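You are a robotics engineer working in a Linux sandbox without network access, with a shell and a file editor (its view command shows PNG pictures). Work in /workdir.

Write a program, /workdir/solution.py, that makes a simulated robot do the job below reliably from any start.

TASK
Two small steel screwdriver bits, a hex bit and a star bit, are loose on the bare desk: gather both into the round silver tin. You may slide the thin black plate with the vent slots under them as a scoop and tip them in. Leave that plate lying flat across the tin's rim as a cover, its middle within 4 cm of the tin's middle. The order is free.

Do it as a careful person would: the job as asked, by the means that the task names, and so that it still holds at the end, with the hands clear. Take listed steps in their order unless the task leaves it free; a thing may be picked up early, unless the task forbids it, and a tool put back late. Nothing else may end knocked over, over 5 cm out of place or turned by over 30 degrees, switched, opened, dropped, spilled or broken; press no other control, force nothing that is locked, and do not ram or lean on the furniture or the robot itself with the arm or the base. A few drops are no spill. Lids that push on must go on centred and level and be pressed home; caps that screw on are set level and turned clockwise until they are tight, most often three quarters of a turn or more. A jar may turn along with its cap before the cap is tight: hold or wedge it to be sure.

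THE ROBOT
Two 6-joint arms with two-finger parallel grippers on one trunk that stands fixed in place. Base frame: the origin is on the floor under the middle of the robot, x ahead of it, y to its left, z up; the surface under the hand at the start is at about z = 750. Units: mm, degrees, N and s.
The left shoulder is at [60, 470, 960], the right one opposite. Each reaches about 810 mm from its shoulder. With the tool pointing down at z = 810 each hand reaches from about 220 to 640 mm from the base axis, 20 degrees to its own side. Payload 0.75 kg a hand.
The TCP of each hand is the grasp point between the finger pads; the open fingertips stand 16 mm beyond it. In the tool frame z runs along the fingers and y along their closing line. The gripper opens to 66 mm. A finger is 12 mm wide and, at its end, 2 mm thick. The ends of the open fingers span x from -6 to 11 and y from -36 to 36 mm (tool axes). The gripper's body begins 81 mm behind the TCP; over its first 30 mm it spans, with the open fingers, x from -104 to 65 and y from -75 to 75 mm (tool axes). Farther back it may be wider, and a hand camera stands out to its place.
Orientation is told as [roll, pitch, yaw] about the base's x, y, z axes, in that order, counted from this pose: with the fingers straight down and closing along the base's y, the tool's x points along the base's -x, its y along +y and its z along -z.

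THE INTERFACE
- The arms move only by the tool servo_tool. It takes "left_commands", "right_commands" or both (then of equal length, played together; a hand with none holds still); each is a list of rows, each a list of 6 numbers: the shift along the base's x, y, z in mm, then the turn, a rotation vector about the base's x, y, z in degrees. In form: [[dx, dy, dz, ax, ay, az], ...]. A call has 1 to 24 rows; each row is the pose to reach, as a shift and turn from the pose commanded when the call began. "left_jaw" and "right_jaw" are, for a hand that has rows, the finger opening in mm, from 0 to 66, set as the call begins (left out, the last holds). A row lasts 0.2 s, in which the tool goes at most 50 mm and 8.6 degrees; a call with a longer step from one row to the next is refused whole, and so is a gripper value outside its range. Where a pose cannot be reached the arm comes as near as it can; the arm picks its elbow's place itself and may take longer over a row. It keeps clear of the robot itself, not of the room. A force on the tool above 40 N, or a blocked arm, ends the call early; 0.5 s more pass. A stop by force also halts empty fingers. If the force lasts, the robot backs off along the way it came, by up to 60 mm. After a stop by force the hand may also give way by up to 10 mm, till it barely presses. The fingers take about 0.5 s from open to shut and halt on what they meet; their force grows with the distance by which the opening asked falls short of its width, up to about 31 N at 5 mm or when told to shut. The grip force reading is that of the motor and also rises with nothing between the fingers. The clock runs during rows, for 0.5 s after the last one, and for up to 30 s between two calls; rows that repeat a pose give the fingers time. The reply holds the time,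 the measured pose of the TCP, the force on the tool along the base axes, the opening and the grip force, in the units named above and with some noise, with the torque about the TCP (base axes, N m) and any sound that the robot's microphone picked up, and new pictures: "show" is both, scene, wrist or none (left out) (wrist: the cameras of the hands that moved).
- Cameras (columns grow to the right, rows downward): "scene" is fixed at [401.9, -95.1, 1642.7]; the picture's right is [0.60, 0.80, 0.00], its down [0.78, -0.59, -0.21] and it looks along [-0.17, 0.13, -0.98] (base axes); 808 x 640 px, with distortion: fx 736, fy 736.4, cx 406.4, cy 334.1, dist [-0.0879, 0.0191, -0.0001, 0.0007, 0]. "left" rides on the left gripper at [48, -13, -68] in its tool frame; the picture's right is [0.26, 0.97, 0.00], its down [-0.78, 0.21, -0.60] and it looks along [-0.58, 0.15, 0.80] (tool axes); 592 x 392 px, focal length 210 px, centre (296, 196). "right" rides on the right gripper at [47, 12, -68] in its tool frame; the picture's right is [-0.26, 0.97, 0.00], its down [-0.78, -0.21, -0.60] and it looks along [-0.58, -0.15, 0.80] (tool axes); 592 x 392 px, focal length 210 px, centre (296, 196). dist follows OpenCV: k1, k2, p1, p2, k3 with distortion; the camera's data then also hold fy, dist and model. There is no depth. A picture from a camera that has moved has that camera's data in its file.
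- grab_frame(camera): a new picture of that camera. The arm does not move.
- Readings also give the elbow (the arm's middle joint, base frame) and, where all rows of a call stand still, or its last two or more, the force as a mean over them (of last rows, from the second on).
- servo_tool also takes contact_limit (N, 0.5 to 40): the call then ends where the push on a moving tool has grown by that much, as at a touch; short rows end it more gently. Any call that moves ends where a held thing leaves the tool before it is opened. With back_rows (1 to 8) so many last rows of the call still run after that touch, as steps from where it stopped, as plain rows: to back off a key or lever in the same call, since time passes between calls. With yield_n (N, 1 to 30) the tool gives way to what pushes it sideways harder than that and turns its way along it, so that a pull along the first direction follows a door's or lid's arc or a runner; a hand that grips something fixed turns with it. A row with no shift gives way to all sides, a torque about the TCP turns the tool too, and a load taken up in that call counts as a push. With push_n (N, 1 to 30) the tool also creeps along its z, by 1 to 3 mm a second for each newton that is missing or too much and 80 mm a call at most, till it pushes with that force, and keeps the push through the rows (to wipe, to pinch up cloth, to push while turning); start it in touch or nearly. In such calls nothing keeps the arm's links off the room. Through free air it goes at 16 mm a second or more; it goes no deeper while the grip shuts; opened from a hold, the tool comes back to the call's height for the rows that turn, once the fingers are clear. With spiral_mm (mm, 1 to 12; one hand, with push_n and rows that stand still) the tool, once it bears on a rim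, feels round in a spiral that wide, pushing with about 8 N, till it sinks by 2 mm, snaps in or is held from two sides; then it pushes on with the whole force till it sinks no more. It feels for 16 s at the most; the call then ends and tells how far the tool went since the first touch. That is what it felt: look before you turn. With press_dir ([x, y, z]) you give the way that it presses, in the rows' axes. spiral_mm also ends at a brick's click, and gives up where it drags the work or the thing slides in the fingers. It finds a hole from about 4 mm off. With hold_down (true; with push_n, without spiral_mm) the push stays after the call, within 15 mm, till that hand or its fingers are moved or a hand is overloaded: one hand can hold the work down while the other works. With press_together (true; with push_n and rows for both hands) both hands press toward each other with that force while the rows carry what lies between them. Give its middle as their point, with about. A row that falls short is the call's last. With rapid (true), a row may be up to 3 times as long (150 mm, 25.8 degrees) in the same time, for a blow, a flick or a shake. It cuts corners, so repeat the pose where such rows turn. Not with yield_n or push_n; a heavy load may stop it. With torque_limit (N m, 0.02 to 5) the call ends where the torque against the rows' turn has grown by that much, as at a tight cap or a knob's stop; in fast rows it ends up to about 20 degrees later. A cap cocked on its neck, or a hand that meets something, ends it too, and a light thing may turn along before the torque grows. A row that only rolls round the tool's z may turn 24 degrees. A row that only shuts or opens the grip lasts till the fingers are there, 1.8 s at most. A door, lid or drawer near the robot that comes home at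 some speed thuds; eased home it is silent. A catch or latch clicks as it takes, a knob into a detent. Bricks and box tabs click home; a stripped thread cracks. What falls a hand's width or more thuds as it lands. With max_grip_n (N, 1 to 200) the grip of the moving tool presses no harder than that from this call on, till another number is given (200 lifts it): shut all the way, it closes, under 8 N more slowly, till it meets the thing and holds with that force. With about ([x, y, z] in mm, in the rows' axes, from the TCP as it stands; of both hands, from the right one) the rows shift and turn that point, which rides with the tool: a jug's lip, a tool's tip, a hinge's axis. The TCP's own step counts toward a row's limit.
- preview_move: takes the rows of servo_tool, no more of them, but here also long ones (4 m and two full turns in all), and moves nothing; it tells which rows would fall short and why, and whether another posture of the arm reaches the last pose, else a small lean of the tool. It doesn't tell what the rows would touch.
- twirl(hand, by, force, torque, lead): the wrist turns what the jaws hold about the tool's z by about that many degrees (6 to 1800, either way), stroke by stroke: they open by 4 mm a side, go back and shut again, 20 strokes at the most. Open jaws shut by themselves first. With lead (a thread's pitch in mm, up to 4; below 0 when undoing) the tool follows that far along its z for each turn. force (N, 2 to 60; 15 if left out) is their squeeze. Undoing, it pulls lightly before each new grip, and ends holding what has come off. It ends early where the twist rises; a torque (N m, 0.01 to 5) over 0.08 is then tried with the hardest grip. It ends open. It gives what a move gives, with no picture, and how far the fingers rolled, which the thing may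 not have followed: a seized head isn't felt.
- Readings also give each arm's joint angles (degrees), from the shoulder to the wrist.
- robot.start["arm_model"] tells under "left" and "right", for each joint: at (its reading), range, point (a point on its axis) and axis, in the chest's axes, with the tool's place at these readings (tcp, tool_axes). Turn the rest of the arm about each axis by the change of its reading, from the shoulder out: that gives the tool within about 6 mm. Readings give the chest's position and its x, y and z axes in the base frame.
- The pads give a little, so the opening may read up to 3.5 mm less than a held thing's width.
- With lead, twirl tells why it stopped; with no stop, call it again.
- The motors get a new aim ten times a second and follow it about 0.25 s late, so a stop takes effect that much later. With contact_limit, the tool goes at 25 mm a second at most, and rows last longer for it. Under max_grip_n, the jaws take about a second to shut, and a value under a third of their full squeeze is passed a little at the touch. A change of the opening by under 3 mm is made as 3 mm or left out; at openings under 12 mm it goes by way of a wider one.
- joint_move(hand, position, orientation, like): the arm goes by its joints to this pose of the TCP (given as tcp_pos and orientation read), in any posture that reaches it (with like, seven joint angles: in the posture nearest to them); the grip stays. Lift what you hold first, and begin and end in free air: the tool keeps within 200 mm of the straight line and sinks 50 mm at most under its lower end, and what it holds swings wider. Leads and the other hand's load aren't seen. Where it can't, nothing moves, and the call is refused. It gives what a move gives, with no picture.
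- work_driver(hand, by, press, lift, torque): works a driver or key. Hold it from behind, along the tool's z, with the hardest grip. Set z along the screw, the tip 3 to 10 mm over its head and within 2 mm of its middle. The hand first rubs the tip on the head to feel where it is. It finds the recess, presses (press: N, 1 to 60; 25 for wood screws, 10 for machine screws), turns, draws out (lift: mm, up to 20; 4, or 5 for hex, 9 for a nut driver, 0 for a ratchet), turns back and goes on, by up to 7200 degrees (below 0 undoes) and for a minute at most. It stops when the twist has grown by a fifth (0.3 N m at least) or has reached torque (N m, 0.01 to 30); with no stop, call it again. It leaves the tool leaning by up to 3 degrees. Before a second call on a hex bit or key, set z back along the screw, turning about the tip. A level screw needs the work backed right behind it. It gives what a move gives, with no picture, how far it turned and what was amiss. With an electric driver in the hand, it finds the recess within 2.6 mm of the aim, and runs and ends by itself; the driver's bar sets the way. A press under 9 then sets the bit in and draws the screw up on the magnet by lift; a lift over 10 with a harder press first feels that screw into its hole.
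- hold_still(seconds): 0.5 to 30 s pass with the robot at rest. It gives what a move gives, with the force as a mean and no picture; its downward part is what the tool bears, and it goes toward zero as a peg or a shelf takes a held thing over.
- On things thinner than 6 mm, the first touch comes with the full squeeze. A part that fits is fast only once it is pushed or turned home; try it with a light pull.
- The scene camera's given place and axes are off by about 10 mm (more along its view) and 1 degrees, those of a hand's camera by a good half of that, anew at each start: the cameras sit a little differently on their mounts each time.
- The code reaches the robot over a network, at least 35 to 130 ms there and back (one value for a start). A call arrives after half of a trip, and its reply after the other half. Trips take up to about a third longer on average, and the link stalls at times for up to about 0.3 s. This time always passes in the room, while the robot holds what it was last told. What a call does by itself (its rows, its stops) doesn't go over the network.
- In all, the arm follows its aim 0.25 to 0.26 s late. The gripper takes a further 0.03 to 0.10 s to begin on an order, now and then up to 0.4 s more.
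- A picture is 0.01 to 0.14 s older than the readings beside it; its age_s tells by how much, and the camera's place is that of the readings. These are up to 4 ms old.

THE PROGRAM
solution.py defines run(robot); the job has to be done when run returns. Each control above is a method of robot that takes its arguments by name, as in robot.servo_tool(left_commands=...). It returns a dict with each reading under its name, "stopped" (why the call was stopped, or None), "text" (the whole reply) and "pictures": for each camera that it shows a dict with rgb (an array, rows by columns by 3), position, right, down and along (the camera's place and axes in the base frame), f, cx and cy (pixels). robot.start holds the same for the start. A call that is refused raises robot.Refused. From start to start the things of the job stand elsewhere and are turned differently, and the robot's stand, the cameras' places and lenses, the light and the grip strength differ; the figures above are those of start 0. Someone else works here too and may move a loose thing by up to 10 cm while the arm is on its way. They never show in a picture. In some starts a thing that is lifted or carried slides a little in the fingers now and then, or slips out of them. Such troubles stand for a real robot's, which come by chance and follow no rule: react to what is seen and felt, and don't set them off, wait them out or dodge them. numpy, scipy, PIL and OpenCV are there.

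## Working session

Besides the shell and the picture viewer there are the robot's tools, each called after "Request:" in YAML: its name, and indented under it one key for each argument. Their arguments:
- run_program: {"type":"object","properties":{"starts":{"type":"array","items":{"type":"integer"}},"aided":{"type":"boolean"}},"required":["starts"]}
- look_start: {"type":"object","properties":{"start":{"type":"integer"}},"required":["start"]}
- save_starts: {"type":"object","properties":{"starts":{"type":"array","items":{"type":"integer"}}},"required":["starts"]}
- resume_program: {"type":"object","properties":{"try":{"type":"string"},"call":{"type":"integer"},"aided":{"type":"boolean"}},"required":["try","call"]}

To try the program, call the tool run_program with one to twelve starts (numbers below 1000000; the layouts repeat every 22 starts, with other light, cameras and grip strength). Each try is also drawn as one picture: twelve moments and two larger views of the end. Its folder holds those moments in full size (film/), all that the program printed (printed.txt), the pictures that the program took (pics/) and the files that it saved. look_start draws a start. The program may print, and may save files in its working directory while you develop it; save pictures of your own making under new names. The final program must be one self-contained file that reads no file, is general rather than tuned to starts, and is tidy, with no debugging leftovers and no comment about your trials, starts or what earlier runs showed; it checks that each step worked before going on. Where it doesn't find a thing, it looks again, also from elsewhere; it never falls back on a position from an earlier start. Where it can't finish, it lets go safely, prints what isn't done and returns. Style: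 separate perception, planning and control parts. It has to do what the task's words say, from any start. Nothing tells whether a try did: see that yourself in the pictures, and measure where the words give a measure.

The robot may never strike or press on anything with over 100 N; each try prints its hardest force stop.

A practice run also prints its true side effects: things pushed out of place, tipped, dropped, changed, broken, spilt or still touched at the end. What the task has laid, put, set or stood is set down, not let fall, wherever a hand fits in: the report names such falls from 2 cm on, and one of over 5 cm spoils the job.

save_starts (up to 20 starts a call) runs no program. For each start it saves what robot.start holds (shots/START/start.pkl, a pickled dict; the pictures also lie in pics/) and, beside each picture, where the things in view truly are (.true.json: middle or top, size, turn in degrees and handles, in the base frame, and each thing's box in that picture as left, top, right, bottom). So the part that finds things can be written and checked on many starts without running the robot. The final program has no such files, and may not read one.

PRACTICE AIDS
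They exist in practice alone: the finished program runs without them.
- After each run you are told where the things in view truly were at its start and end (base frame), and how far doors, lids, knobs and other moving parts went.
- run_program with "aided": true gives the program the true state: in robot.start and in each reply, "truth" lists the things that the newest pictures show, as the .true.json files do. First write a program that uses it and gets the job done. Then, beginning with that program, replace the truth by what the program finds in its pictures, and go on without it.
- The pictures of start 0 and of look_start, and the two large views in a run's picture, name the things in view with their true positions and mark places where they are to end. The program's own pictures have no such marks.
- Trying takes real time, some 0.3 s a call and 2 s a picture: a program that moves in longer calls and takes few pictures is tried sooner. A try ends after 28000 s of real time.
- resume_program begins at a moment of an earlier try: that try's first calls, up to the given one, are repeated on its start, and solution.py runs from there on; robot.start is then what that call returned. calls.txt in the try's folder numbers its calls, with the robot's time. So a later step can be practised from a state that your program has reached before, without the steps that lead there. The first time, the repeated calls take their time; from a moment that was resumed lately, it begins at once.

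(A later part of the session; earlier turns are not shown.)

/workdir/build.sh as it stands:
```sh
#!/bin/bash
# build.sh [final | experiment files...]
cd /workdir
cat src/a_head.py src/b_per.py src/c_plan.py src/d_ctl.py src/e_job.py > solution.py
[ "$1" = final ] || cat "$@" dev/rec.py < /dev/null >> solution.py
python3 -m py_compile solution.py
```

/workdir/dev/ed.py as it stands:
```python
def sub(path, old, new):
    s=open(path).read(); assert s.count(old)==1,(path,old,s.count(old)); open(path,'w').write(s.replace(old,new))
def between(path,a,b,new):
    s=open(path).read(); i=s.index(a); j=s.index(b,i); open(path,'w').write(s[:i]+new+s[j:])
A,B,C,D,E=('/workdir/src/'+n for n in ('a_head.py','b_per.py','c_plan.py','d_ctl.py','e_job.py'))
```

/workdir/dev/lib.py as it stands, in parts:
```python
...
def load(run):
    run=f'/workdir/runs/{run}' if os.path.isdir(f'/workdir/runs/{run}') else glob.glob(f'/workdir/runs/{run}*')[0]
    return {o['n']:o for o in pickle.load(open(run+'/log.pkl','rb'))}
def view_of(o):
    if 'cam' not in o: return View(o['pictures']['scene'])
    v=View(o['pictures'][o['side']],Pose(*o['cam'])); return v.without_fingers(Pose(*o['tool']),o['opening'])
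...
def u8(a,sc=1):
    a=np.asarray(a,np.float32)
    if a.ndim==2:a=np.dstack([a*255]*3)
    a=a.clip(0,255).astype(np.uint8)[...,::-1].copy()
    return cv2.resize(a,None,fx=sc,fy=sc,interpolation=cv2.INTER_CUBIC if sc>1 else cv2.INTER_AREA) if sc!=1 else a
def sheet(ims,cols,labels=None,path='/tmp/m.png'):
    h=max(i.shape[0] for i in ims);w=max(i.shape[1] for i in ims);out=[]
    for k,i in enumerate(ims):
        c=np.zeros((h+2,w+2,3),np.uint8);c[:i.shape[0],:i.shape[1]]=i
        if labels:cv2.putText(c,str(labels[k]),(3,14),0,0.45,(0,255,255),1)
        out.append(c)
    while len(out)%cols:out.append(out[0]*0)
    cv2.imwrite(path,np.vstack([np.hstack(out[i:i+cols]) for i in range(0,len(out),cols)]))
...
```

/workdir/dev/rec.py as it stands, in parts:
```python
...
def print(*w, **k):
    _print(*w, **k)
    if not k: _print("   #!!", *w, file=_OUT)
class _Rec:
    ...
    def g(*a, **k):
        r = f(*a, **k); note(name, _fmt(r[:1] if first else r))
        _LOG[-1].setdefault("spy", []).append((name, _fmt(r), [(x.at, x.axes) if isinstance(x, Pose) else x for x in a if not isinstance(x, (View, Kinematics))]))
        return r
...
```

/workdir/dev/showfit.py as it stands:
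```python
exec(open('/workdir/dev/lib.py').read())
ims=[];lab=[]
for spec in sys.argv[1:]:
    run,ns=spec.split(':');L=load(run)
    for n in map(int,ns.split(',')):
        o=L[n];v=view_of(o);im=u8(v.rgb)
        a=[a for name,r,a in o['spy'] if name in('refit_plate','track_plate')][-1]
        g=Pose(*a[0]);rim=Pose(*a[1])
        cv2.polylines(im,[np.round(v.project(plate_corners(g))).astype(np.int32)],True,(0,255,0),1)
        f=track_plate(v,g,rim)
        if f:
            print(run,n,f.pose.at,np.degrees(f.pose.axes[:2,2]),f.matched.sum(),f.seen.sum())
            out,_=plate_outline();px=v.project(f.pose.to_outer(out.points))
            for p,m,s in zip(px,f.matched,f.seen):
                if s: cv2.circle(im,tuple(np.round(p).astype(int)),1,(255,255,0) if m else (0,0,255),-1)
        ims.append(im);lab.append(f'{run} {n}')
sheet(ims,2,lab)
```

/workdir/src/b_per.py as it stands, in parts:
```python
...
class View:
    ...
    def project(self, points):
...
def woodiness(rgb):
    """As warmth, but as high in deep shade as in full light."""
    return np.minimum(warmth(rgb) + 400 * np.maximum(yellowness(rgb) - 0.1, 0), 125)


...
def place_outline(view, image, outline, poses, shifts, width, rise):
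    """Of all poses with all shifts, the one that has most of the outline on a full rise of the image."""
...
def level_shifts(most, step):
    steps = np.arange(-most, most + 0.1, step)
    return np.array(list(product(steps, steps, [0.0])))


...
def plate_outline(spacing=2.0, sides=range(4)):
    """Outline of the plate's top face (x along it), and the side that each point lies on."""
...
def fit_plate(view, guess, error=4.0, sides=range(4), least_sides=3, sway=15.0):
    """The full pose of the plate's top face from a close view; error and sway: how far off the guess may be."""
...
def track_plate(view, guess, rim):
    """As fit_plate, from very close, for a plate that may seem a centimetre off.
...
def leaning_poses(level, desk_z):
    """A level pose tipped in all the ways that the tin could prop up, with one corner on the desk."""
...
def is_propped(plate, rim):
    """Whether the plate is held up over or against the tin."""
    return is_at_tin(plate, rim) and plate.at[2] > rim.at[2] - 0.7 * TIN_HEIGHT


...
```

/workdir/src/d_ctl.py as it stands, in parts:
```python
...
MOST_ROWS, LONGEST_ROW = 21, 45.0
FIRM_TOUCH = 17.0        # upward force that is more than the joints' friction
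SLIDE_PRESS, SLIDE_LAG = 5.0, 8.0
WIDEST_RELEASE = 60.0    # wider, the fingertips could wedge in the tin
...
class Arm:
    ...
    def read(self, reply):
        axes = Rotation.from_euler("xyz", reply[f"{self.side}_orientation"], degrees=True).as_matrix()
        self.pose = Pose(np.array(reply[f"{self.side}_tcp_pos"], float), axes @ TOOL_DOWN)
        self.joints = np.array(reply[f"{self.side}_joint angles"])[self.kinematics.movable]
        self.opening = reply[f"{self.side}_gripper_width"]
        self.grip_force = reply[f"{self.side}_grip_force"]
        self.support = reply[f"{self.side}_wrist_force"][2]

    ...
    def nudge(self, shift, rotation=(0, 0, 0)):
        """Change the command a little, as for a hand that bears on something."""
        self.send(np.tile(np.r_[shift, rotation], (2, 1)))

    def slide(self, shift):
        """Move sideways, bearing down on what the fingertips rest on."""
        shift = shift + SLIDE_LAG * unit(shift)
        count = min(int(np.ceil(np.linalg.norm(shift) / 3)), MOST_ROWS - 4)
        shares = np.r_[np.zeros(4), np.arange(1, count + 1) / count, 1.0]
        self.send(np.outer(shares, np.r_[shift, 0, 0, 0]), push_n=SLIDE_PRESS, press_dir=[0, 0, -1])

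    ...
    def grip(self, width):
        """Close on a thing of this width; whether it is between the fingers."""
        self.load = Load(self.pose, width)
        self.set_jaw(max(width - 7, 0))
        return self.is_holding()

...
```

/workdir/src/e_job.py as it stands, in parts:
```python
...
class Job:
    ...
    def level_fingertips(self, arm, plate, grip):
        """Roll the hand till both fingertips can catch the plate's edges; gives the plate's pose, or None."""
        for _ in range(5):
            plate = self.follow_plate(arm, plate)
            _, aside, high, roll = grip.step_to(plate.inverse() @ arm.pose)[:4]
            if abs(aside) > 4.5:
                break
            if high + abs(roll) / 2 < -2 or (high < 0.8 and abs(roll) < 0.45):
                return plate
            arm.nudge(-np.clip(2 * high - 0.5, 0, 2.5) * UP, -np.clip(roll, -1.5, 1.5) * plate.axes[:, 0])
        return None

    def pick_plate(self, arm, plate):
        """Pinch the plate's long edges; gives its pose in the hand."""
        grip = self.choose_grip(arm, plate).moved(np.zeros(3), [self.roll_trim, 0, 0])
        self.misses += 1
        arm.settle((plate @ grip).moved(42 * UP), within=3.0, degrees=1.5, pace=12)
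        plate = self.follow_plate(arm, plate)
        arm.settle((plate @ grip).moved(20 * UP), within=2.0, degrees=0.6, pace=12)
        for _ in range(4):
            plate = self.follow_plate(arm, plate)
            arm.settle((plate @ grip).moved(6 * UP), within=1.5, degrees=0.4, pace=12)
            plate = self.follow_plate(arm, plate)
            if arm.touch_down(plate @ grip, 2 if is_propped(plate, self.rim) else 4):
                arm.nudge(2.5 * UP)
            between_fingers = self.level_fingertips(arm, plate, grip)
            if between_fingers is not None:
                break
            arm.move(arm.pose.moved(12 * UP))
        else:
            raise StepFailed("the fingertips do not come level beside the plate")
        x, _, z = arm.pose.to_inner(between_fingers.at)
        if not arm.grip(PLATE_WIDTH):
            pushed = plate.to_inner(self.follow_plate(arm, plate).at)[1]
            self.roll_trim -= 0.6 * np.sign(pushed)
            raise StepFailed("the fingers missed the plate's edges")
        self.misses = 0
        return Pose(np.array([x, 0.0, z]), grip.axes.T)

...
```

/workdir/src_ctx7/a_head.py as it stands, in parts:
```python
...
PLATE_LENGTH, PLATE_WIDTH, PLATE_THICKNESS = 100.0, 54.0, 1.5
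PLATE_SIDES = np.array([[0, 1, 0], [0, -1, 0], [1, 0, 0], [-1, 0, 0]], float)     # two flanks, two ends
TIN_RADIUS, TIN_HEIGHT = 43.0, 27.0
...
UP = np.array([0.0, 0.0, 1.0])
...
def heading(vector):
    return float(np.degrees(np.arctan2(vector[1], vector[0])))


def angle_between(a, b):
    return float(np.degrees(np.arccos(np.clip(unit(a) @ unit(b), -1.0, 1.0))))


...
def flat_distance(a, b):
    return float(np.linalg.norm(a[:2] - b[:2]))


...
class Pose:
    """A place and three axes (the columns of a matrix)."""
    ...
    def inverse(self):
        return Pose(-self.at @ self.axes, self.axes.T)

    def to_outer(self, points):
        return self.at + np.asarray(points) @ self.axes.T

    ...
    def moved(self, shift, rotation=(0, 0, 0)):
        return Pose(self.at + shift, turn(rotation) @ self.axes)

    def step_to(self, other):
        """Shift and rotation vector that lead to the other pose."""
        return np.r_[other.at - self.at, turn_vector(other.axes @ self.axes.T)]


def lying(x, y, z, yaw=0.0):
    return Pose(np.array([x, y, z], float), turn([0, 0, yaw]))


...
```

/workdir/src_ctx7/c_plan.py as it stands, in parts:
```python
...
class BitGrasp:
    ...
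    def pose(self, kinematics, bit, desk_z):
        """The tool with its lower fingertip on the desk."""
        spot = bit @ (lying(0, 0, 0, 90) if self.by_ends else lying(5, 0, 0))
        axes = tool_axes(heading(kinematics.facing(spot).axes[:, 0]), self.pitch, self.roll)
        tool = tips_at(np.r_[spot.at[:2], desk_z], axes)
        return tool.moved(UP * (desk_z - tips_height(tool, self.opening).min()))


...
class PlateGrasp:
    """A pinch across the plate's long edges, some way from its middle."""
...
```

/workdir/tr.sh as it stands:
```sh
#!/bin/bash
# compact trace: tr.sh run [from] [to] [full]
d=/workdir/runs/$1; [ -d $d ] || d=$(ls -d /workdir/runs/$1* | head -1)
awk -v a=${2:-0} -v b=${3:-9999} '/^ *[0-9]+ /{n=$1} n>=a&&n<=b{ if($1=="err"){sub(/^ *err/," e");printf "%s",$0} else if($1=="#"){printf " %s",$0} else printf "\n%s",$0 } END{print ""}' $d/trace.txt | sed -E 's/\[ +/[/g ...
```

View /tmp/m.png

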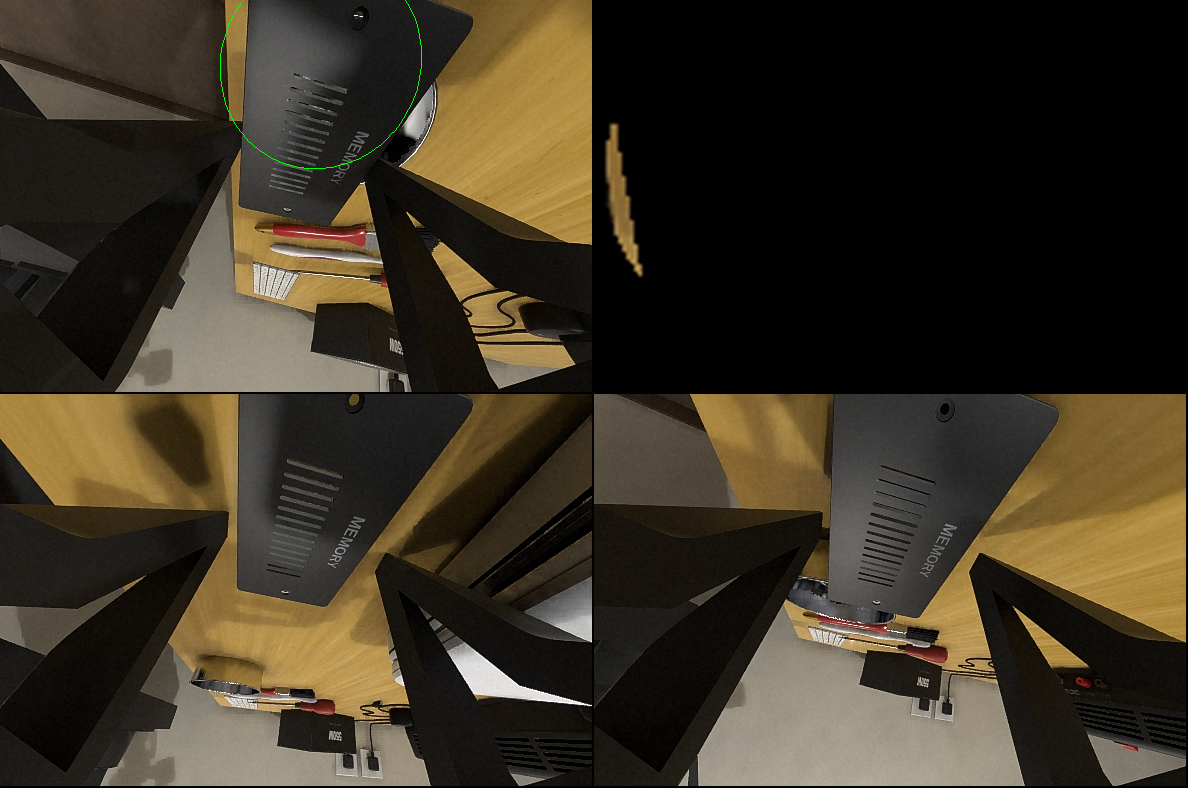

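```bash
cd /workdir && cat > dev/levels.py <<'E'
exec(open('/workdir/dev/lib.py').read())
import re
for r in sorted(x for p in sys.argv[1:] for x in glob.glob(f'/workdir/runs/{p}*')):
    if not os.path.exists(r+'/log.pkl'): continue
    L=load(os.path.basename(r));seq=[];grasp=None
    def flush(end):
        global seq
        if len(seq)>1 or (seq and 'ok' not in end): print(os.path.basename(r),' | '.join(seq),'=>',end)
        seq=[]
    for n,o in L.items():
        for name,res,a in o.get('spy',[]):
            if name=='plan_plate_grasps' and 'P(' in res:
                m=re.match(r'\[P\(p(-?\d+) a(-?\d+)',res);grasp=PlateGrasp(int(m[1]),int(m[2]))
            if name=='track_plate' and o['opening']>60 and grasp and res!='None':
                s=o['side'];tool=Pose(*o['tool']);g=Pose(*a[0])
                if (g.inverse()@tool).at[2]-grasp.grip.at[2]>3.5: continue
                f=track_plate(view_of(o),g,Pose(*a[1]))
                if f is None: continue
                _,aside,high,roll=grasp.grip.step_to(f.pose.inverse()@tool)[:4]
                seq.append(f"{n} a{aside:.1f} h{high:.1f} r{roll:.1f} F{L[n-1][s+'_wrist_force'][2]:.0f}")
        if o['kind']=='servo_tool':
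            s='left' if 'left_commands' in o['args'] else 'right'
            if o['args'].get(s+'_jaw')==47: flush('STOP' if o['stopped'] else 'ok' if o[s+'_gripper_width']>51 else 'MISS')
            elif o['stopped'] and seq: flush('STOP-level')
E
timeout 560 python3 dev/levels.py 021 022 023 027 028 | sed 's/_start/ /'
```

```text
021 63 79 a0.5 h0.2 r0.6 F16 | 81 a0.9 h-0.2 r-0.1 F12 => ok
022 56 88 a-0.0 h-0.1 r0.2 F15 => STOP
022 56 132 a2.4 h0.5 r0.5 F6 | 134 a2.7 h0.5 r0.5 F7 | 136 a2.9 h0.3 r0.1 F5 => ok
023 1002 79 a-1.9 h-1.6 r3.1 F8 | 81 a-1.4 h-2.8 r1.3 F7 => ok
023 1002 103 a-1.2 h-1.7 r2.7 F7 | 105 a-2.1 h-2.2 r2.2 F5 | 107 a-1.9 h-1.9 r0.3 F5 => ok
023 1003 24 a-0.8 h0.0 r0.1 F15 => STOP
023 1005 26 a-0.5 h0.1 r-0.5 F14 | 28 a-0.3 h-0.0 r-0.3 F17 => ok
023 1007 23 a-1.2 h-0.4 r0.6 F8 | 25 a-2.4 h-0.7 r-0.0 F4 => ok
028 72 127 a0.6 h0.0 r-0.5 F10 | 129 a1.8 h-0.1 r-0.2 F8 => ok
028 72 195 a-0.6 h-2.9 r3.5 F6 | 197 a-0.9 h-3.1 r3.2 F5 | 199 a-0.9 h-3.0 r0.9 F5 => ok
028 75 83 a-2.7 h-2.6 r7.5 F13 | 85 a-2.6 h-2.7 r6.4 F8 | 87 a-2.5 h-1.8 r5.5 F11 | 89 a-2.3 h-0.9 r4.2 F11 | 91 a-2.1 h-0.1 r3.2 F12 | 94 a-6.4 h1.3 r-0.4 F-11 | 104 a0.1 h2.1 r2.0 F13 | 106 a-0.0 h2.7 r1.7 F17 => STOP-level
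028 77 112 a2.2 h-0.2 r0.6 F12 | 114 a2.3 h-0.4 r0.3 F9 => ok
028 77 144 a-0.9 h-0.1 r0.8 F13 | 146 a-0.8 h-0.2 r0.5 F11 | 148 a-0.4 h-0.7 r-0.2 F12 => ok
```

```bash
cd /workdir && ./tr.sh 028_start75 58 160 | cut -c1-200; python3 dev/showfit.py 028_start75:76,83,91,104,125,133 >/dev/null
```

```text
 58 picture right # find_tin [334.9 82.2 777.2] y0 s0.67 # fit_rim [330.5 82.8 779.4] y-0 n[-0.5 -1.3] 100/120 # count_bits_in_tin 2
 61 picture scene # find_plate [370 180 751.5]] y0 s0.90 # plan_plate_grasps [P(p-10 a0 c0.0)] # plan_plate_grasps []
 64 picture left # find_tin [334 80 777.5] y0 s0.42 # fit_rim [331.2 81.1 778.2] y-0 n[1.1 1] 74/92 # count_bits_in_tin 2
 67 picture left # find_plate [350 178 752]] y89 n[-0 0.7]
 70 picture left # find_plate [349.5 177.4 752]] y89 n[0.3 0.8] # fit_rim [330.3 81.8 781.1] y-0 n[0.1 1.2] 99/120 # covers False # plan_plate_grasps [P(p-10 a0 c0.0)] # plan_plate_shift None # plan_p
 73 picture left # track_plate [351.2 179.4 752.4]] 103/112
 75 picture left # track_plate [351 180 752.4]] 112/118
 77 picture left # track_plate [352.2 180.5 754.8]] 108/123
 83 picture left # track_plate [352.1 180.5 754.2]] 112/126
 85 picture left # track_plate [351.9 180.5 754.5]] 110/126
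 87 picture left # track_plate [352.1 180.4 754.8]] 111/126
 89 picture left # track_plate [352.5 180.1 754.8]] 110/126
 91 picture left # track_plate [352.6 180.2 754.7]] 110/126
 93 l p[347.9 180.7 772.9] o[-7.8 -9.6 -89.2] Fz-10.9 w65.9 e [-5.2 4 -10.6]
 94 picture left # track_plate [352 179.9 755.2]] 115/131
 97 picture left # track_plate [352.9 179.8 755]] 107/124
104 picture left # track_plate [353.2 179.9 754.5]] 107/123
106 picture left # track_plate [353.2 179.8 754.4]] 107/123
108 picture left # track_plate [353.3 179.7 754.1]] 107/123
110 picture left # track_plate [353.3 179.8 754]] 107/123
112 picture left # track_plate [353.4 179.7 754]] 104/122
114 l p[357 176 774.5] o[-10.9 -12.3 -88.1] Fz-1.6 w65.9 e [-1 0.1 -11.2]
115 picture left # track_plate [353.3 179.7 754.1]] 105/123
120 picture left # track_plate [353.1 179.6 754.2]] 107/124
125 picture left # track_plate [353.3 179.7 754]] 105/121
127 picture left # track_plate [353.5 179.6 754]] 104/122
129 picture left # track_plate [353.5 179.5 753.4]] 99/121
131 picture left # track_plate [353.6 179.5 753.5]] 100/121
133 picture left # track_plate [353.7 179.5 753.4]] 99/120
134 l p[359.4 175.3 775.1] o[-12.3 -12.2 -88] Fz4.8 w65.3 stopped in row 2 (left hand): the force on the tool passed its limit at 40 N (the readings are from after the stop); the commanded pose is now
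 #!! Trying again: the left arm was stopped: stopped in row 2 (left hand): the force on the tool passed its limit at 40 N (the readings are from after the stop); the commanded pose is now the measured
138 picture scene # find_plate [370 180 751.5]] y0 s0.90 # plan_plate_grasps [P(p-10 a0 c0.0)] # plan_plate_grasps []
141 picture left # find_tin [334 80 777.5] y0 s0.45 # fit_rim [331.3 81.4 778.1] y-0 n[0.4 0.7] 74/91 # count_bits_in_tin 2
144 picture left # find_plate [350 178 752]] y89 n[0.1 0.7]
147 picture left # find_plate [349.7 177.6 752]] y89 n[0.2 0.9] # fit_rim [330.2 82.4 781.7] y-0 n[0.2 0.9] 98/120 # covers False # plan_plate_grasps [P(p-10 a0 c0.0)] # plan_plate_shift None # plan_p
150 picture left # track_plate [350.3 179.5 752.4]] 116/121
152 picture left # track_plate [350.3 179.9 752.3]] 118/124
154 picture left # track_plate [350.7 180.2 751.8]] 121/127Traceback (most recent call last):
  File "/workdir/dev/showfit.py", line 6, in <module>
    o=L[n];v=view_of(o);im=u8(v.rgb)
             ~~~~~~~^^^
  File "<string>", line 9, in view_of
KeyError: 'scene'
```

View /tmp/m.png

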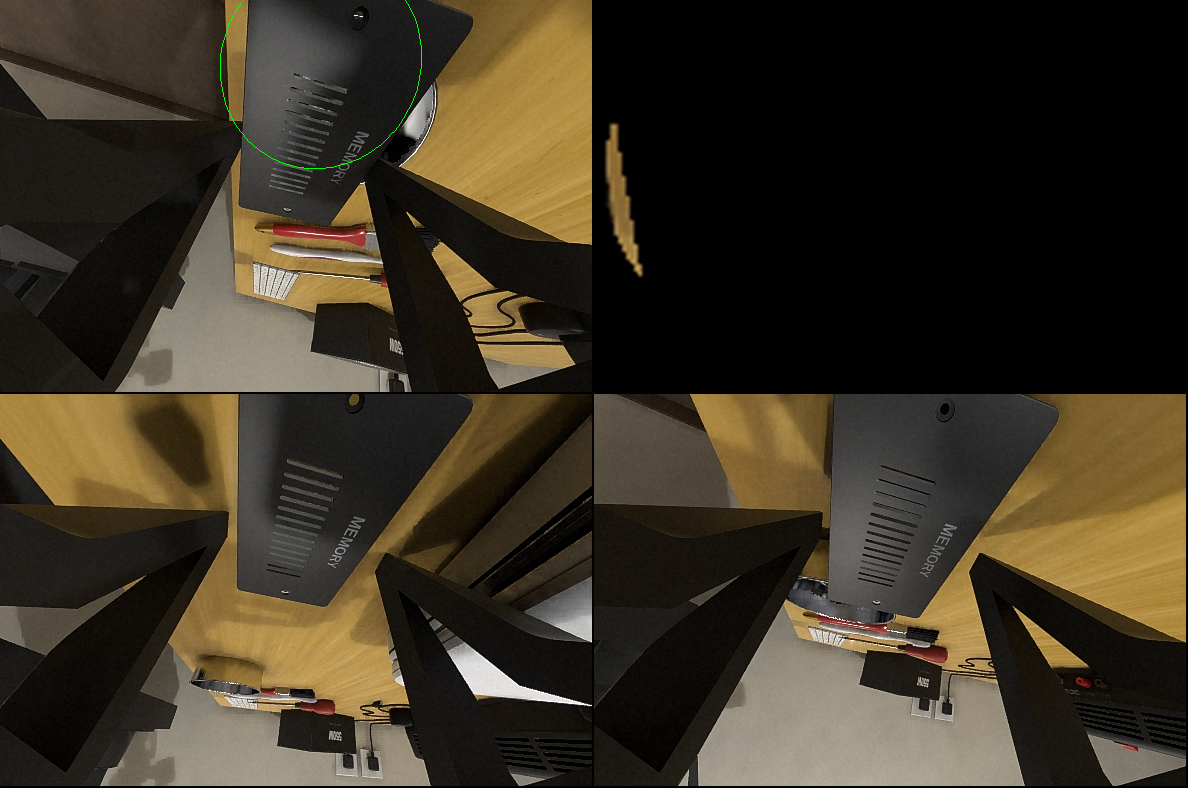

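```bash
cd /workdir && cat > /tmp/dbg.py <<'E'
exec(open('/workdir/dev/lib.py').read())
L=load('028_start75');ims=[];lab=[]
for n in (75,77,83,133):
    o=L[n];v=view_of(o)
    a=[a for name,r,a in o['spy'] if name=='track_plate'][-1];guess=Pose(*a[0]);rim=Pose(*a[1])
    print(n,'guess',guess.at,np.degrees(guess.axes[:2,2]))
    sides=[0,1,2,3]
    poses = [guess.moved(up * UP, yaw * UP) for up in range(-6, 7, 2) for yaw in (-1.5, 0, 1.5)]
    placed = place_outline(v, woodiness(v.rgb), plate_outline(5.5, sides)[0], poses,level_shifts(12, 1.5), 2.0, 60.0)
    for s,e in ((guess,3.),(placed,1.),(lying(350.5,180,752.2,heading(guess.axes[:,0])),1.)):
        f=fit_plate(v,s,e,sides,2,2.5)
        if f: print('   ',s.at,'->',f.pose.at,np.degrees(f.pose.axes[:2,2]),f.matched.sum(),f.seen.sum())
    f=track_plate(v,guess,rim);im=u8(v.rgb,2)
    out,_=plate_outline();px=v.project(f.pose.to_outer(out.points))
    for p,m,s in zip(px,f.matched,f.seen):
        if s: cv2.circle(im,tuple(np.round(2*p+.5).astype(int)),1,(255,255,0) if m else (0,0,255),-1)
    ims.append(im[:520,300:1050]);lab.append(n)
sheet(ims,2,lab)
E
python3 /tmp/dbg.py
```

```text
75 guess [351.2 179.4 752.4] [-0.1  0.6]
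    [351.2 179.4 752.4] -> [351.  180.  752.4] [-0.2  0.5] 112 118
    [351.2 179.4 752.4] -> [351.  180.  752.4] [-0.2  0.5] 112 118
    [350.5 180.  752.2] -> [351.  180.  752.4] [-0.2  0.5] 112 118
77 guess [351.  180.  752.4] [-0.2  0.5]
    [351.  180.  752.4] -> [352.2 180.5 754.8] [7.8 0.6] 108 123
    [351.  180.  752.4] -> [351.3 180.4 752.1] [-0.   0.5] 107 123
    [350.5 180.  752.2] -> [351.3 180.4 752.1] [-0.1  0.5] 107 123
83 guess [352.2 180.5 754.8] [7.8 0.6]
    [352.2 180.5 754.8] -> [352.1 180.5 754.2] [7.  0.6] 112 126
    [352.2 180.5 754.8] -> [352.1 180.5 754.1] [7.  0.5] 112 126
    [350.5 180.  752.2] -> [351.2 180.4 751.8] [-0.3  0.4] 110 126
133 guess [353.6 179.5 753.5] [11.7  1.7]
    [353.6 179.5 753.5] -> [353.7 179.5 753.4] [12.   1.6] 99 120
    [353.6 179.5 753.5] -> [353.7 179.5 753.4] [11.9  1.6] 99 120
    [350.5 180.  752.2] -> [351.6 179.4 752.2] [-0.4  1.1] 103 119
```

View /tmp/m.png

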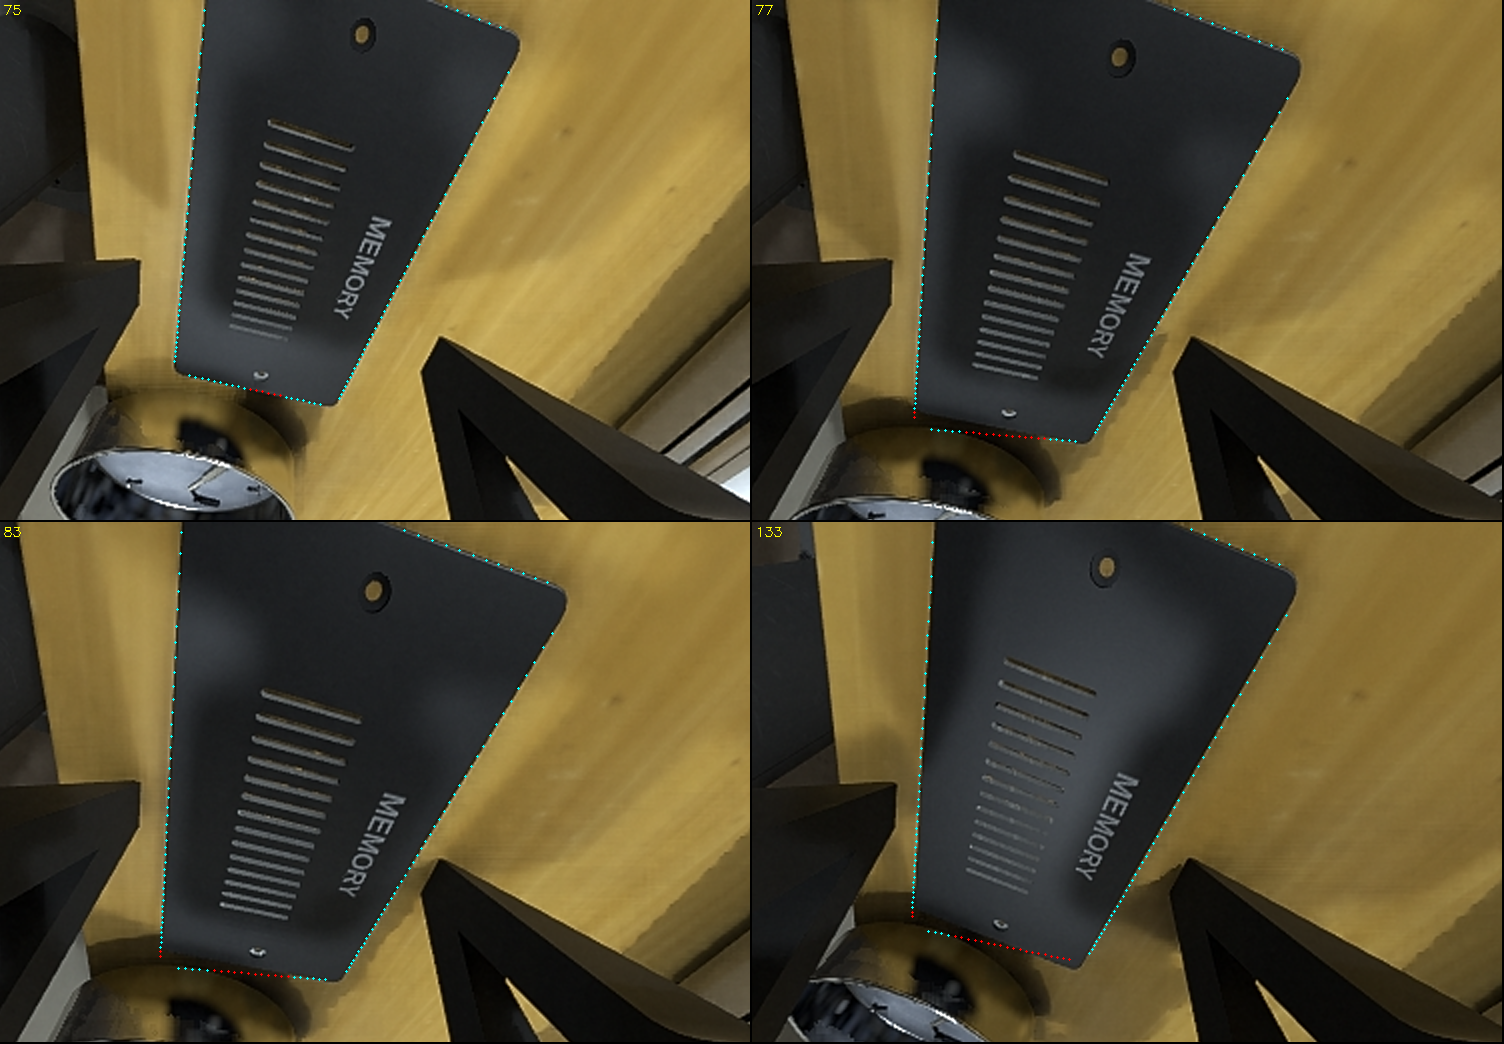

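```bash
cd /workdir && cat > /tmp/e.py <<'E'
exec(open('/workdir/dev/ed.py').read())
between(B,'def track_plate(','def leaning_poses(','''def track_plate(view, guess, rim):
    """As fit_plate, from very close, for a plate that has about kept its tilt but may seem a centimetre off."""
    propped = is_propped(guess, rim)
    sides = [0, 1] + [end for end in (2, 3) if not propped
                      or flat_distance(guess.to_outer(PLATE_SIDES[end] * PLATE_LENGTH / 2), rim.at) > TIN_RADIUS]
    poses = [guess.moved(up * UP, yaw * UP) for up in range(-6, 7, 2) for yaw in (-1.5, 0, 1.5)]
    placed = place_outline(view, woodiness(view.rgb), plate_outline(5.5, sides)[0], poses,
                           level_shifts(12, 1.5), 2.0, 60.0)

    def swing(fit):
        return angle_between(fit.pose.axes[:, 2], guess.axes[:, 2])

    fits = [fit_plate(view, start, error, sides, 2, 2.5) for start, error in ((guess, 3.0), (placed, 1.0))]
    fits = [fit for fit in fits if fit and swing(fit) < (9 if propped else 5)]
    return max(fits, key=lambda fit: fit.share - 0.02 * swing(fit), default=None)


''')
E
python3 /tmp/e.py && ./build.sh && time python3 dev/followtest.py 021 022 023 027 028 | cut -c1-190 | sed 's/_start/ /; s/| old.*| new/| new/'
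```

```text
021 57 68 g [350.1 135. 752.8] n[3.2 0.5] | new [350.7 129.2 755.1] n[4.7 1.3] 109/109
021 58 77 g [415.3 175.1 753.7] n[-1.3 2. ] | new [416.2 180. 754. ] n[-0.9 0.6] 90/90
021 58 98 H g [386.6 -51.4 797.7] n[0. 0.3] | new [386.5 -51.2 797.6] n[-0.  0.4] 70/98
021 59 89 H g [430.7 -43. 797.8] n[ 0.2 -0.1] | new [430.6 -42.9 797.8] n[ 0.1 -0.1] 81/103
021 62 111 H g [394.8 -42.3 795.4] n[0. 0.1] | new [394.7 -42. 795.9] n[-0.1 0.4] 94/118
021 66 103 H g [395.2 -28.2 793.9] n[-0.2 -0.1] | new [395.1 -27.8 794.1] n[-0.2 -0.2] 83/104
022 56 111 g [351.5 129.5 753.9] n[1.5 0.3] | new None
022 56 142 H g [396.4 -19.1 797.1] n[ 0.1 -0.2] | new [396.2 -18.9 797.1] n[-0.3 -0. ] 86/115
022 65 86 H g [397.1 -10.2 797.9] n[-0.1 -0. ] | new [397. -10.1 797.9] n[-0.2 0.2] 84/107
023 1000 43 g [375.9 -12.3 782. ] n[ 7.7 -14.2] | new [377. -11.1 779.9] n[ 6.4 -17. ] 84/115
023 1000 45 g [377. -11.1 779.9] n[ 6.4 -17. ] | new [377.1 -10. 778.9] n[ 6.7 -17.6] 80/115
023 1000 48 g [377.1 -10. 778.9] n[ 6.7 -17.6] | new [377.8 -9.2 778.6] n[ 6.6 -17.7] 79/115
023 1000 55 g [377.8 -9.2 778.6] n[ 6.6 -17.7] | new [375.6 -8.4 778.3] n[ 6.6 -17.7] 77/115
023 1000 60 H g [380.3 -24.7 800. ] n[-0.1 -0. ] | new [380.1 -24.3 804.7] n[-0. -0.1] 72/112
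023 1001 102 g [373.8 51.7 764.9] n[-9. 18.6] | new [376.8 40.2 769.6] n[-7.3 19.4] 93/115
023 1001 110 g [377.2 40.3 769.9] n[-6.2 19.6] | new [376.8 39.9 770. ] n[-7.7 18.9] 90/115
023 1001 125 g [382.3 48.9 769.3] n[-7.3 17.5] | new [376.4 54.8 765. ] n[-7.1 18.9] 66/73
023 1001 130 g [376.4 54.8 765. ] n[-7.1 18.9] | new [379.  43.8 769.1] n[-5.2 19.5] 97/115
023 1001 143 H g [405.4 -15.8 799. ] n[0.1 0. ] | new [405.3 -15.9 798.8] n[-1.5 -1.4] 107/117
023 1002 79 g [374.4 55.5 768.6] n[-6. 19.1] | new [377.6 48.8 771.7] n[-3. 19.9] 99/115
023 1002 103 g [375.2 55.8 768.2] n[-5.4 19.7] | new [378.5 47.6 771.9] n[-2.9 20.4] 101/115
023 1003 13 g [349.2 134.2 753.1] n[2.9 0.2] | new [349.7 130.8 755. ] n[4.8 1.3] 117/117
023 1003 42 g [346.6 133.2 752.9] n[3. 0.4] | new [347.1 131. 754.4] n[4.5 1. ] 123/123
023 1004 96 g [399. -11.1 786.7] n[4.8 3. ] | new [400.6 -9.7 784.8] n[-0.3 2.5] 89/114
023 1004 105 g [399.4 -10.4 788.5] n[6.6 2.8] | new [400.5 -9.9 784.1] n[-0.8 2.2] 88/114
023 1004 114 g [399.3 -10.7 788.2] n[6.4 2.9] | new None
023 1004 123 g [399.3 -11.7 784.7] n[4.3 1.3] | new [401.6 -8.1 784. ] n[-0.8 1.4] 63/98
023 1004 132 g [399.3 -10.4 789.1] n[7.4 3.1] | new [403.6 -2.9 784.5] n[ 7.2 -0.4] 44/76
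023 1004 134 g [403.6 -2.9 784.5] n[ 7.2 -0.4] | new [402.6 -6.2 782.3] n[-0.1 0.9] 62/112
023 1004 144 g [399.3 -10.8 788.3] n[6.9 2.2] | new [399.8 -10.6 783.4] n[-1.  2.6] 93/115
023 1004 153 g [399.3 -10.5 788.5] n[6.6 2.7] | new [401.2 -8.7 784.5] n[-0.8 1.9] 79/109
023 1004 162 g [399.3 -10.5 788.2] n[6.7 2.4] | new [401.6 -7.8 784.3] n[-1.  1.7] 71/102
023 1004 172 g [399.2 -10.7 787.4] n[5.5 2.8] | new [402.4 -6.5 783.9] n[-0.2 1.3] 61/95
023 1006 55 g [422.4 53.1 768.8] n[-5.7 17.2] | new [422.2 53. 768.5] n[-5.9 17. ] 89/113
023 1006 60 H g [440.7 -15.7 798.8] n[ 0.3 -0.2] | new [440.8 -15.9 798.6] n[-1. -0.8] 97/113
023 1007 39 g [413.  58.8 779.6] n[ 0.2 -0.2] | new [413.5 58.3 778.4] n[ 0.5 -0.2] 88/115
023 1007 41 g [413.5 58.3 778.4] n[ 0.5 -0.2] | new [414.3 58.4 778.1] n[ 0.4 -1. ] 82/115
023 1007 44 g [414.3 58.4 778.1] n[ 0.4 -1. ] | new [414.8 58.3 777.9] n[ 0.5 -0.9] 77/115
023 1007 50 g [414.8 58.3 777.9] n[ 0.5 -0.9] | new [415.3 58.4 777.8] n[ 1. -0.9] 70/112
027 1003 13 g [349. 134.3 753.2] n[3.1 0.1] | new [349.9 130.5 755.1] n[4.7 1.5] 119/119
027 1004 44 g [390.  -9. 784.2] n[3.3 2. ] | new [391.3 -7. 784. ] n[-0.8 1.7] 81/115
027 1004 47 g [391.3 -7. 784. ] n[-0.8 1.7] | new [391.2 -6.6 783.8] n[-0.8 1.7] 75/115
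027 1004 49 g [391.2 -6.6 783.8] n[-0.8 1.7] | new [391.3 -6. 783.4] n[-0.8 1.9] 66/115
027 1004 54 g [391.3 -6. 783.4] n[-0.8 1.9] | new [391.2 -5.5 783.8] n[-0.5 2.1] 67/112
027 1004 59 H g [391.3 -49.4 799.4] n[0. 0.4] | new [391.3 -49.6 799.5] n[0.2 0.6] 88/118
027 1008 80 H g [393.5 -41.1 794. ] n[ 0.1 -0.2] | new [393.5 -41.2 794. ] n[0.1 0.4] 94/118
027 1009 55 g [368.8 57.4 764.4] n[-5.5 14.9] | new [368.2 60.1 763.5] n[-0.4 15.5] 93/100
027 1009 66 H g [391. -22.6 799.1] n[ 0. -0.2] | new [391. -23.1 798.8] n[ 1.8 -0.2] 90/111
027 1010 114 H g [385.6 -77.9 797. ] n[-0.3 -0.2] | new [385.5 -77.5 797. ] n[-0.2 0.2] 77/108
027 1011 47 g [379.1 71.1 767.6] n[-6.1 22. ] | new [380.6 71.9 767.9] n[-6. 21.8] 70/94
027 1011 57 H g [396.4 -10.2 797.5] n[ 0.1 -0.2] | new [396.8 -11. 796.6] n[-2.2 -1.9] 96/119
027 1012 39 g [382.4 45.3 767.1] n[-6.6 17.6] | new None
027 1013 43 g [372.9 23.3 771.8] n[-3.9 18.5] | new [370.3 27.4 766.3] n[-4.2 20.6] 52/60
028 68 93 H g [396.6 -31.2 794.6] n[0. 0.2] | new [396.6 -30.7 795.3] n[0. 0.1] 94/118
028 71 94 H g [375.7 -32.2 794.5] n[ 0. -0.2] | new [375.6 -32. 794.7] n[ 0. -0.5] 84/107
028 72 157 g [370.4 30.3 759.3] n[-3.2 14.6] | new [367.8 28.9 759.6] n[-3.2 15. ] 66/87
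028 72 161 g [367.8 28.9 759.6] n[-3.2 15. ] | new [367.7 37.8 757.2] n[-3.3 14.5] 63/83
028 72 166 H g [356.4 -38.7 795. ] n[-0.3 -0.1] | new [354.8 -47.6 794.3] n[-1.9 -0.3] 86/98
028 72 191 g [373.1 29.3 759.6] n[-3.4 14.5] | new [370.6 35.3 757.7] n[-3.4 14.8] 65/83
028 72 195 g [370.6 35.3 757.7] n[-3.4 14.8] | new [367.8 35.4 757.8] n[-3.4 14.6] 67/91
028 72 197 g [367.8 35.4 757.8] n[-3.4 14.6] | new [367.9 35.4 757.6] n[-3.4 14.4] 69/92
028 72 199 g [367.9 35.4 757.6] n[-3.4 14.4] | new [368.1 29.1 758.9] n[-0.7 14.1] 91/110
028 72 204 H g [355.1 -41.2 793.9] n[-0.2 -0.2] | new [355.1 -41.5 792.2] n[-3.8 -0.5] 109/116
028 74 88 H g [424.3 -58.2 794.9] n[0. 0.1] | new [424.3 -58.3 794.9] n[ 0. -0.2] 84/121
028 75 168 H g [330.1 82.6 795.2] n[ 0.2 -0.1] | new [330.3 82.8 795.4] n[ 0.3 -0.1] 66/109
028 78 92 H g [397.6 -19.3 797.6] n[-0.4 0.1] | new [397.4 -19.1 797.6] n[-0.6 0.4] 83/107
028 79 70 g [348.4 135.7 752.7] n[3.2 0.3] | new [350.1 130.6 755.8] n[4.6 1.5] 122/122
399 67
real	0m23.397s
user	0m39.982s
sys	0m0.599s
```

```bash
cd /workdir && cat > /tmp/dbg.py <<'E'
exec(open('/workdir/dev/lib.py').read())
rows=[]
for r in sorted(glob.glob('/workdir/runs/01[5-9]*')+glob.glob('/workdir/runs/02*')):
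    if not os.path.exists(r+'/log.pkl'): continue
    L=load(os.path.basename(r))
    for n,o in L.items():
        if o['kind']=='servo_tool':
            s='left' if 'left_commands' in o['args'] else 'right'
            if o['args'].get(s+'_jaw')==47:
                k=n-1
                while L[k]['kind']!='servo_tool': k-=1
                rows.append((L[k][s+'_wrist_force'][2],os.path.basename(r),n,np.array(L[k][s+'_wrist_force']),np.array(o[s+'_wrist_force']),o[s+'_gripper_width'],'STOP' if o['stopped'] else '',np.array(o[s+'_tcp_pos'])-L[k][s+'_tcp_pos']))
rows.sort(key=lambda r:-r[0])
print(len(rows),np.percentile([r[0] for r in rows],[0,10,50,75,90,100]))
for r in rows[:16]+[r for r in rows[16:] if r[6] or r[5]<51 or np.abs(r[4]).max()>20]: print(*r[1:])
E
python3 /tmp/dbg.py
```

```text
132 [ 4.2  5.5 10.9 13.7 16.  20.7]
018_start50 79 [-11.4  12.4  20.7] [-2.5 -0.1 -0.1] 54.2 STOP [-1.1 -1.6 -0.2]
028_start70 86 [-0.4  0.7 19.2] [-6.8  4.8 16.8] 54.3  [-1.6  0.   0.2]
017_start45 86 [-1.4  4.9 18.9] [-5.2  4.3 12.9] 54.2  [-0.7 -2.1  0.3]
028_start75 162 [-3.6  4.6 18.3] [-1.7  2.9 18.3] 54.4  [ 0.1 -0.3  0.2]
017_start53 85 [ 3.7 -1.4 17.4] [-0.8  0.6 16.1] 54.2  [-3.7 -1.4 -0.2]
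023_start1005 29 [-4.   7.7 17. ] [-0.5  3.7  9.4] 54.2  [ 1.2 -0.4  0.1]
021_start66 96 [-9.8 10.9 16.9] [-8.9  8.4 11.5] 54.2  [ 0.1 -2.1  0.3]
023_start1000 27 [-3.2  6.5 16.6] [-2.2  5.4 12.3] 54.2  [ 0.8 -0.6  0.3]
018_start48 120 [-0.4  2.4 16.5] [-0.9  1.1 15.2] 54.2  [-2.6 -1.4  0. ]
020_start55 112 [ 2.3  0.8 16.5] [-4.4  2.9 12.1] 54.3  [-3.1 -1.3  0.2]
023_start1004 34 [-10.1   7.8  16.3] [-6.3  4.9 13.6] 54.3  [ 0.7 -0.5  0. ]
023_start1003 54 [-4.5  8.4 16.2] [-2.7  4.1 10.1] 54.2  [ 0.  -1.6  0. ]
028_start76 91 [ 0.3  2.9 16.1] [-1.8  3.7 13.9] 54.1  [-1.2 -0.9  0.1]
020_start4 130 [-6.8  6.  16. ] [-10.1   7.3  12.2] 54.4  [ 0.3 -0.8  0.2]
021_start67 82 [-11.4  15.1  16. ] [-7.8  7.3 10. ] 54.3  [ 1.  -2.5  0.4]
028_start74 81 [-4.4 10.3 15.7] [-2.9  3.8 11. ] 54.3  [ 0.2 -1.1  0. ]
023_start1003 25 [-8.7 11.1 15. ] [ 1.6 -1.5  0.7] 54.2 STOP [-1.9 -1.   0.2]
022_start56 89 [-7.   8.2 14.9] [ 1.3 -0.6 -0.2] 54.2 STOP [-0.5 -1.4  0. ]
```

```bash
cd /workdir && cat > /tmp/e.py <<'E'
exec(open('/workdir/dev/ed.py').read())
sub(D,'''FIRM_TOUCH = 17.0        # upward force that is more than the joints' friction
''','''LIGHT_TOUCH, FIRM_TOUCH, HARD_TOUCH = 13.0, 17.0, 22.0     # upward forces as read, with the joints' friction
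''')
sub(D,'''    def slide(self, shift):''','''    def ease_off(self):
        """Bear only lightly on what the hand has come down on."""
        self.nudge(2.5 * UP)
        if self.support > LIGHT_TOUCH:
            self.nudge(2.5 * UP)

    def slide(self, shift):''')
sub(E,'''                arm.nudge(2.5 * UP)
''','''                arm.ease_off()
''')
sub(E,'''            if abs(aside) > 4.5:
''','''            if abs(aside) > 4.5 or arm.support > HARD_TOUCH:
''')
E
python3 /tmp/e.py && ./build.sh
```

```text
(no output)
```

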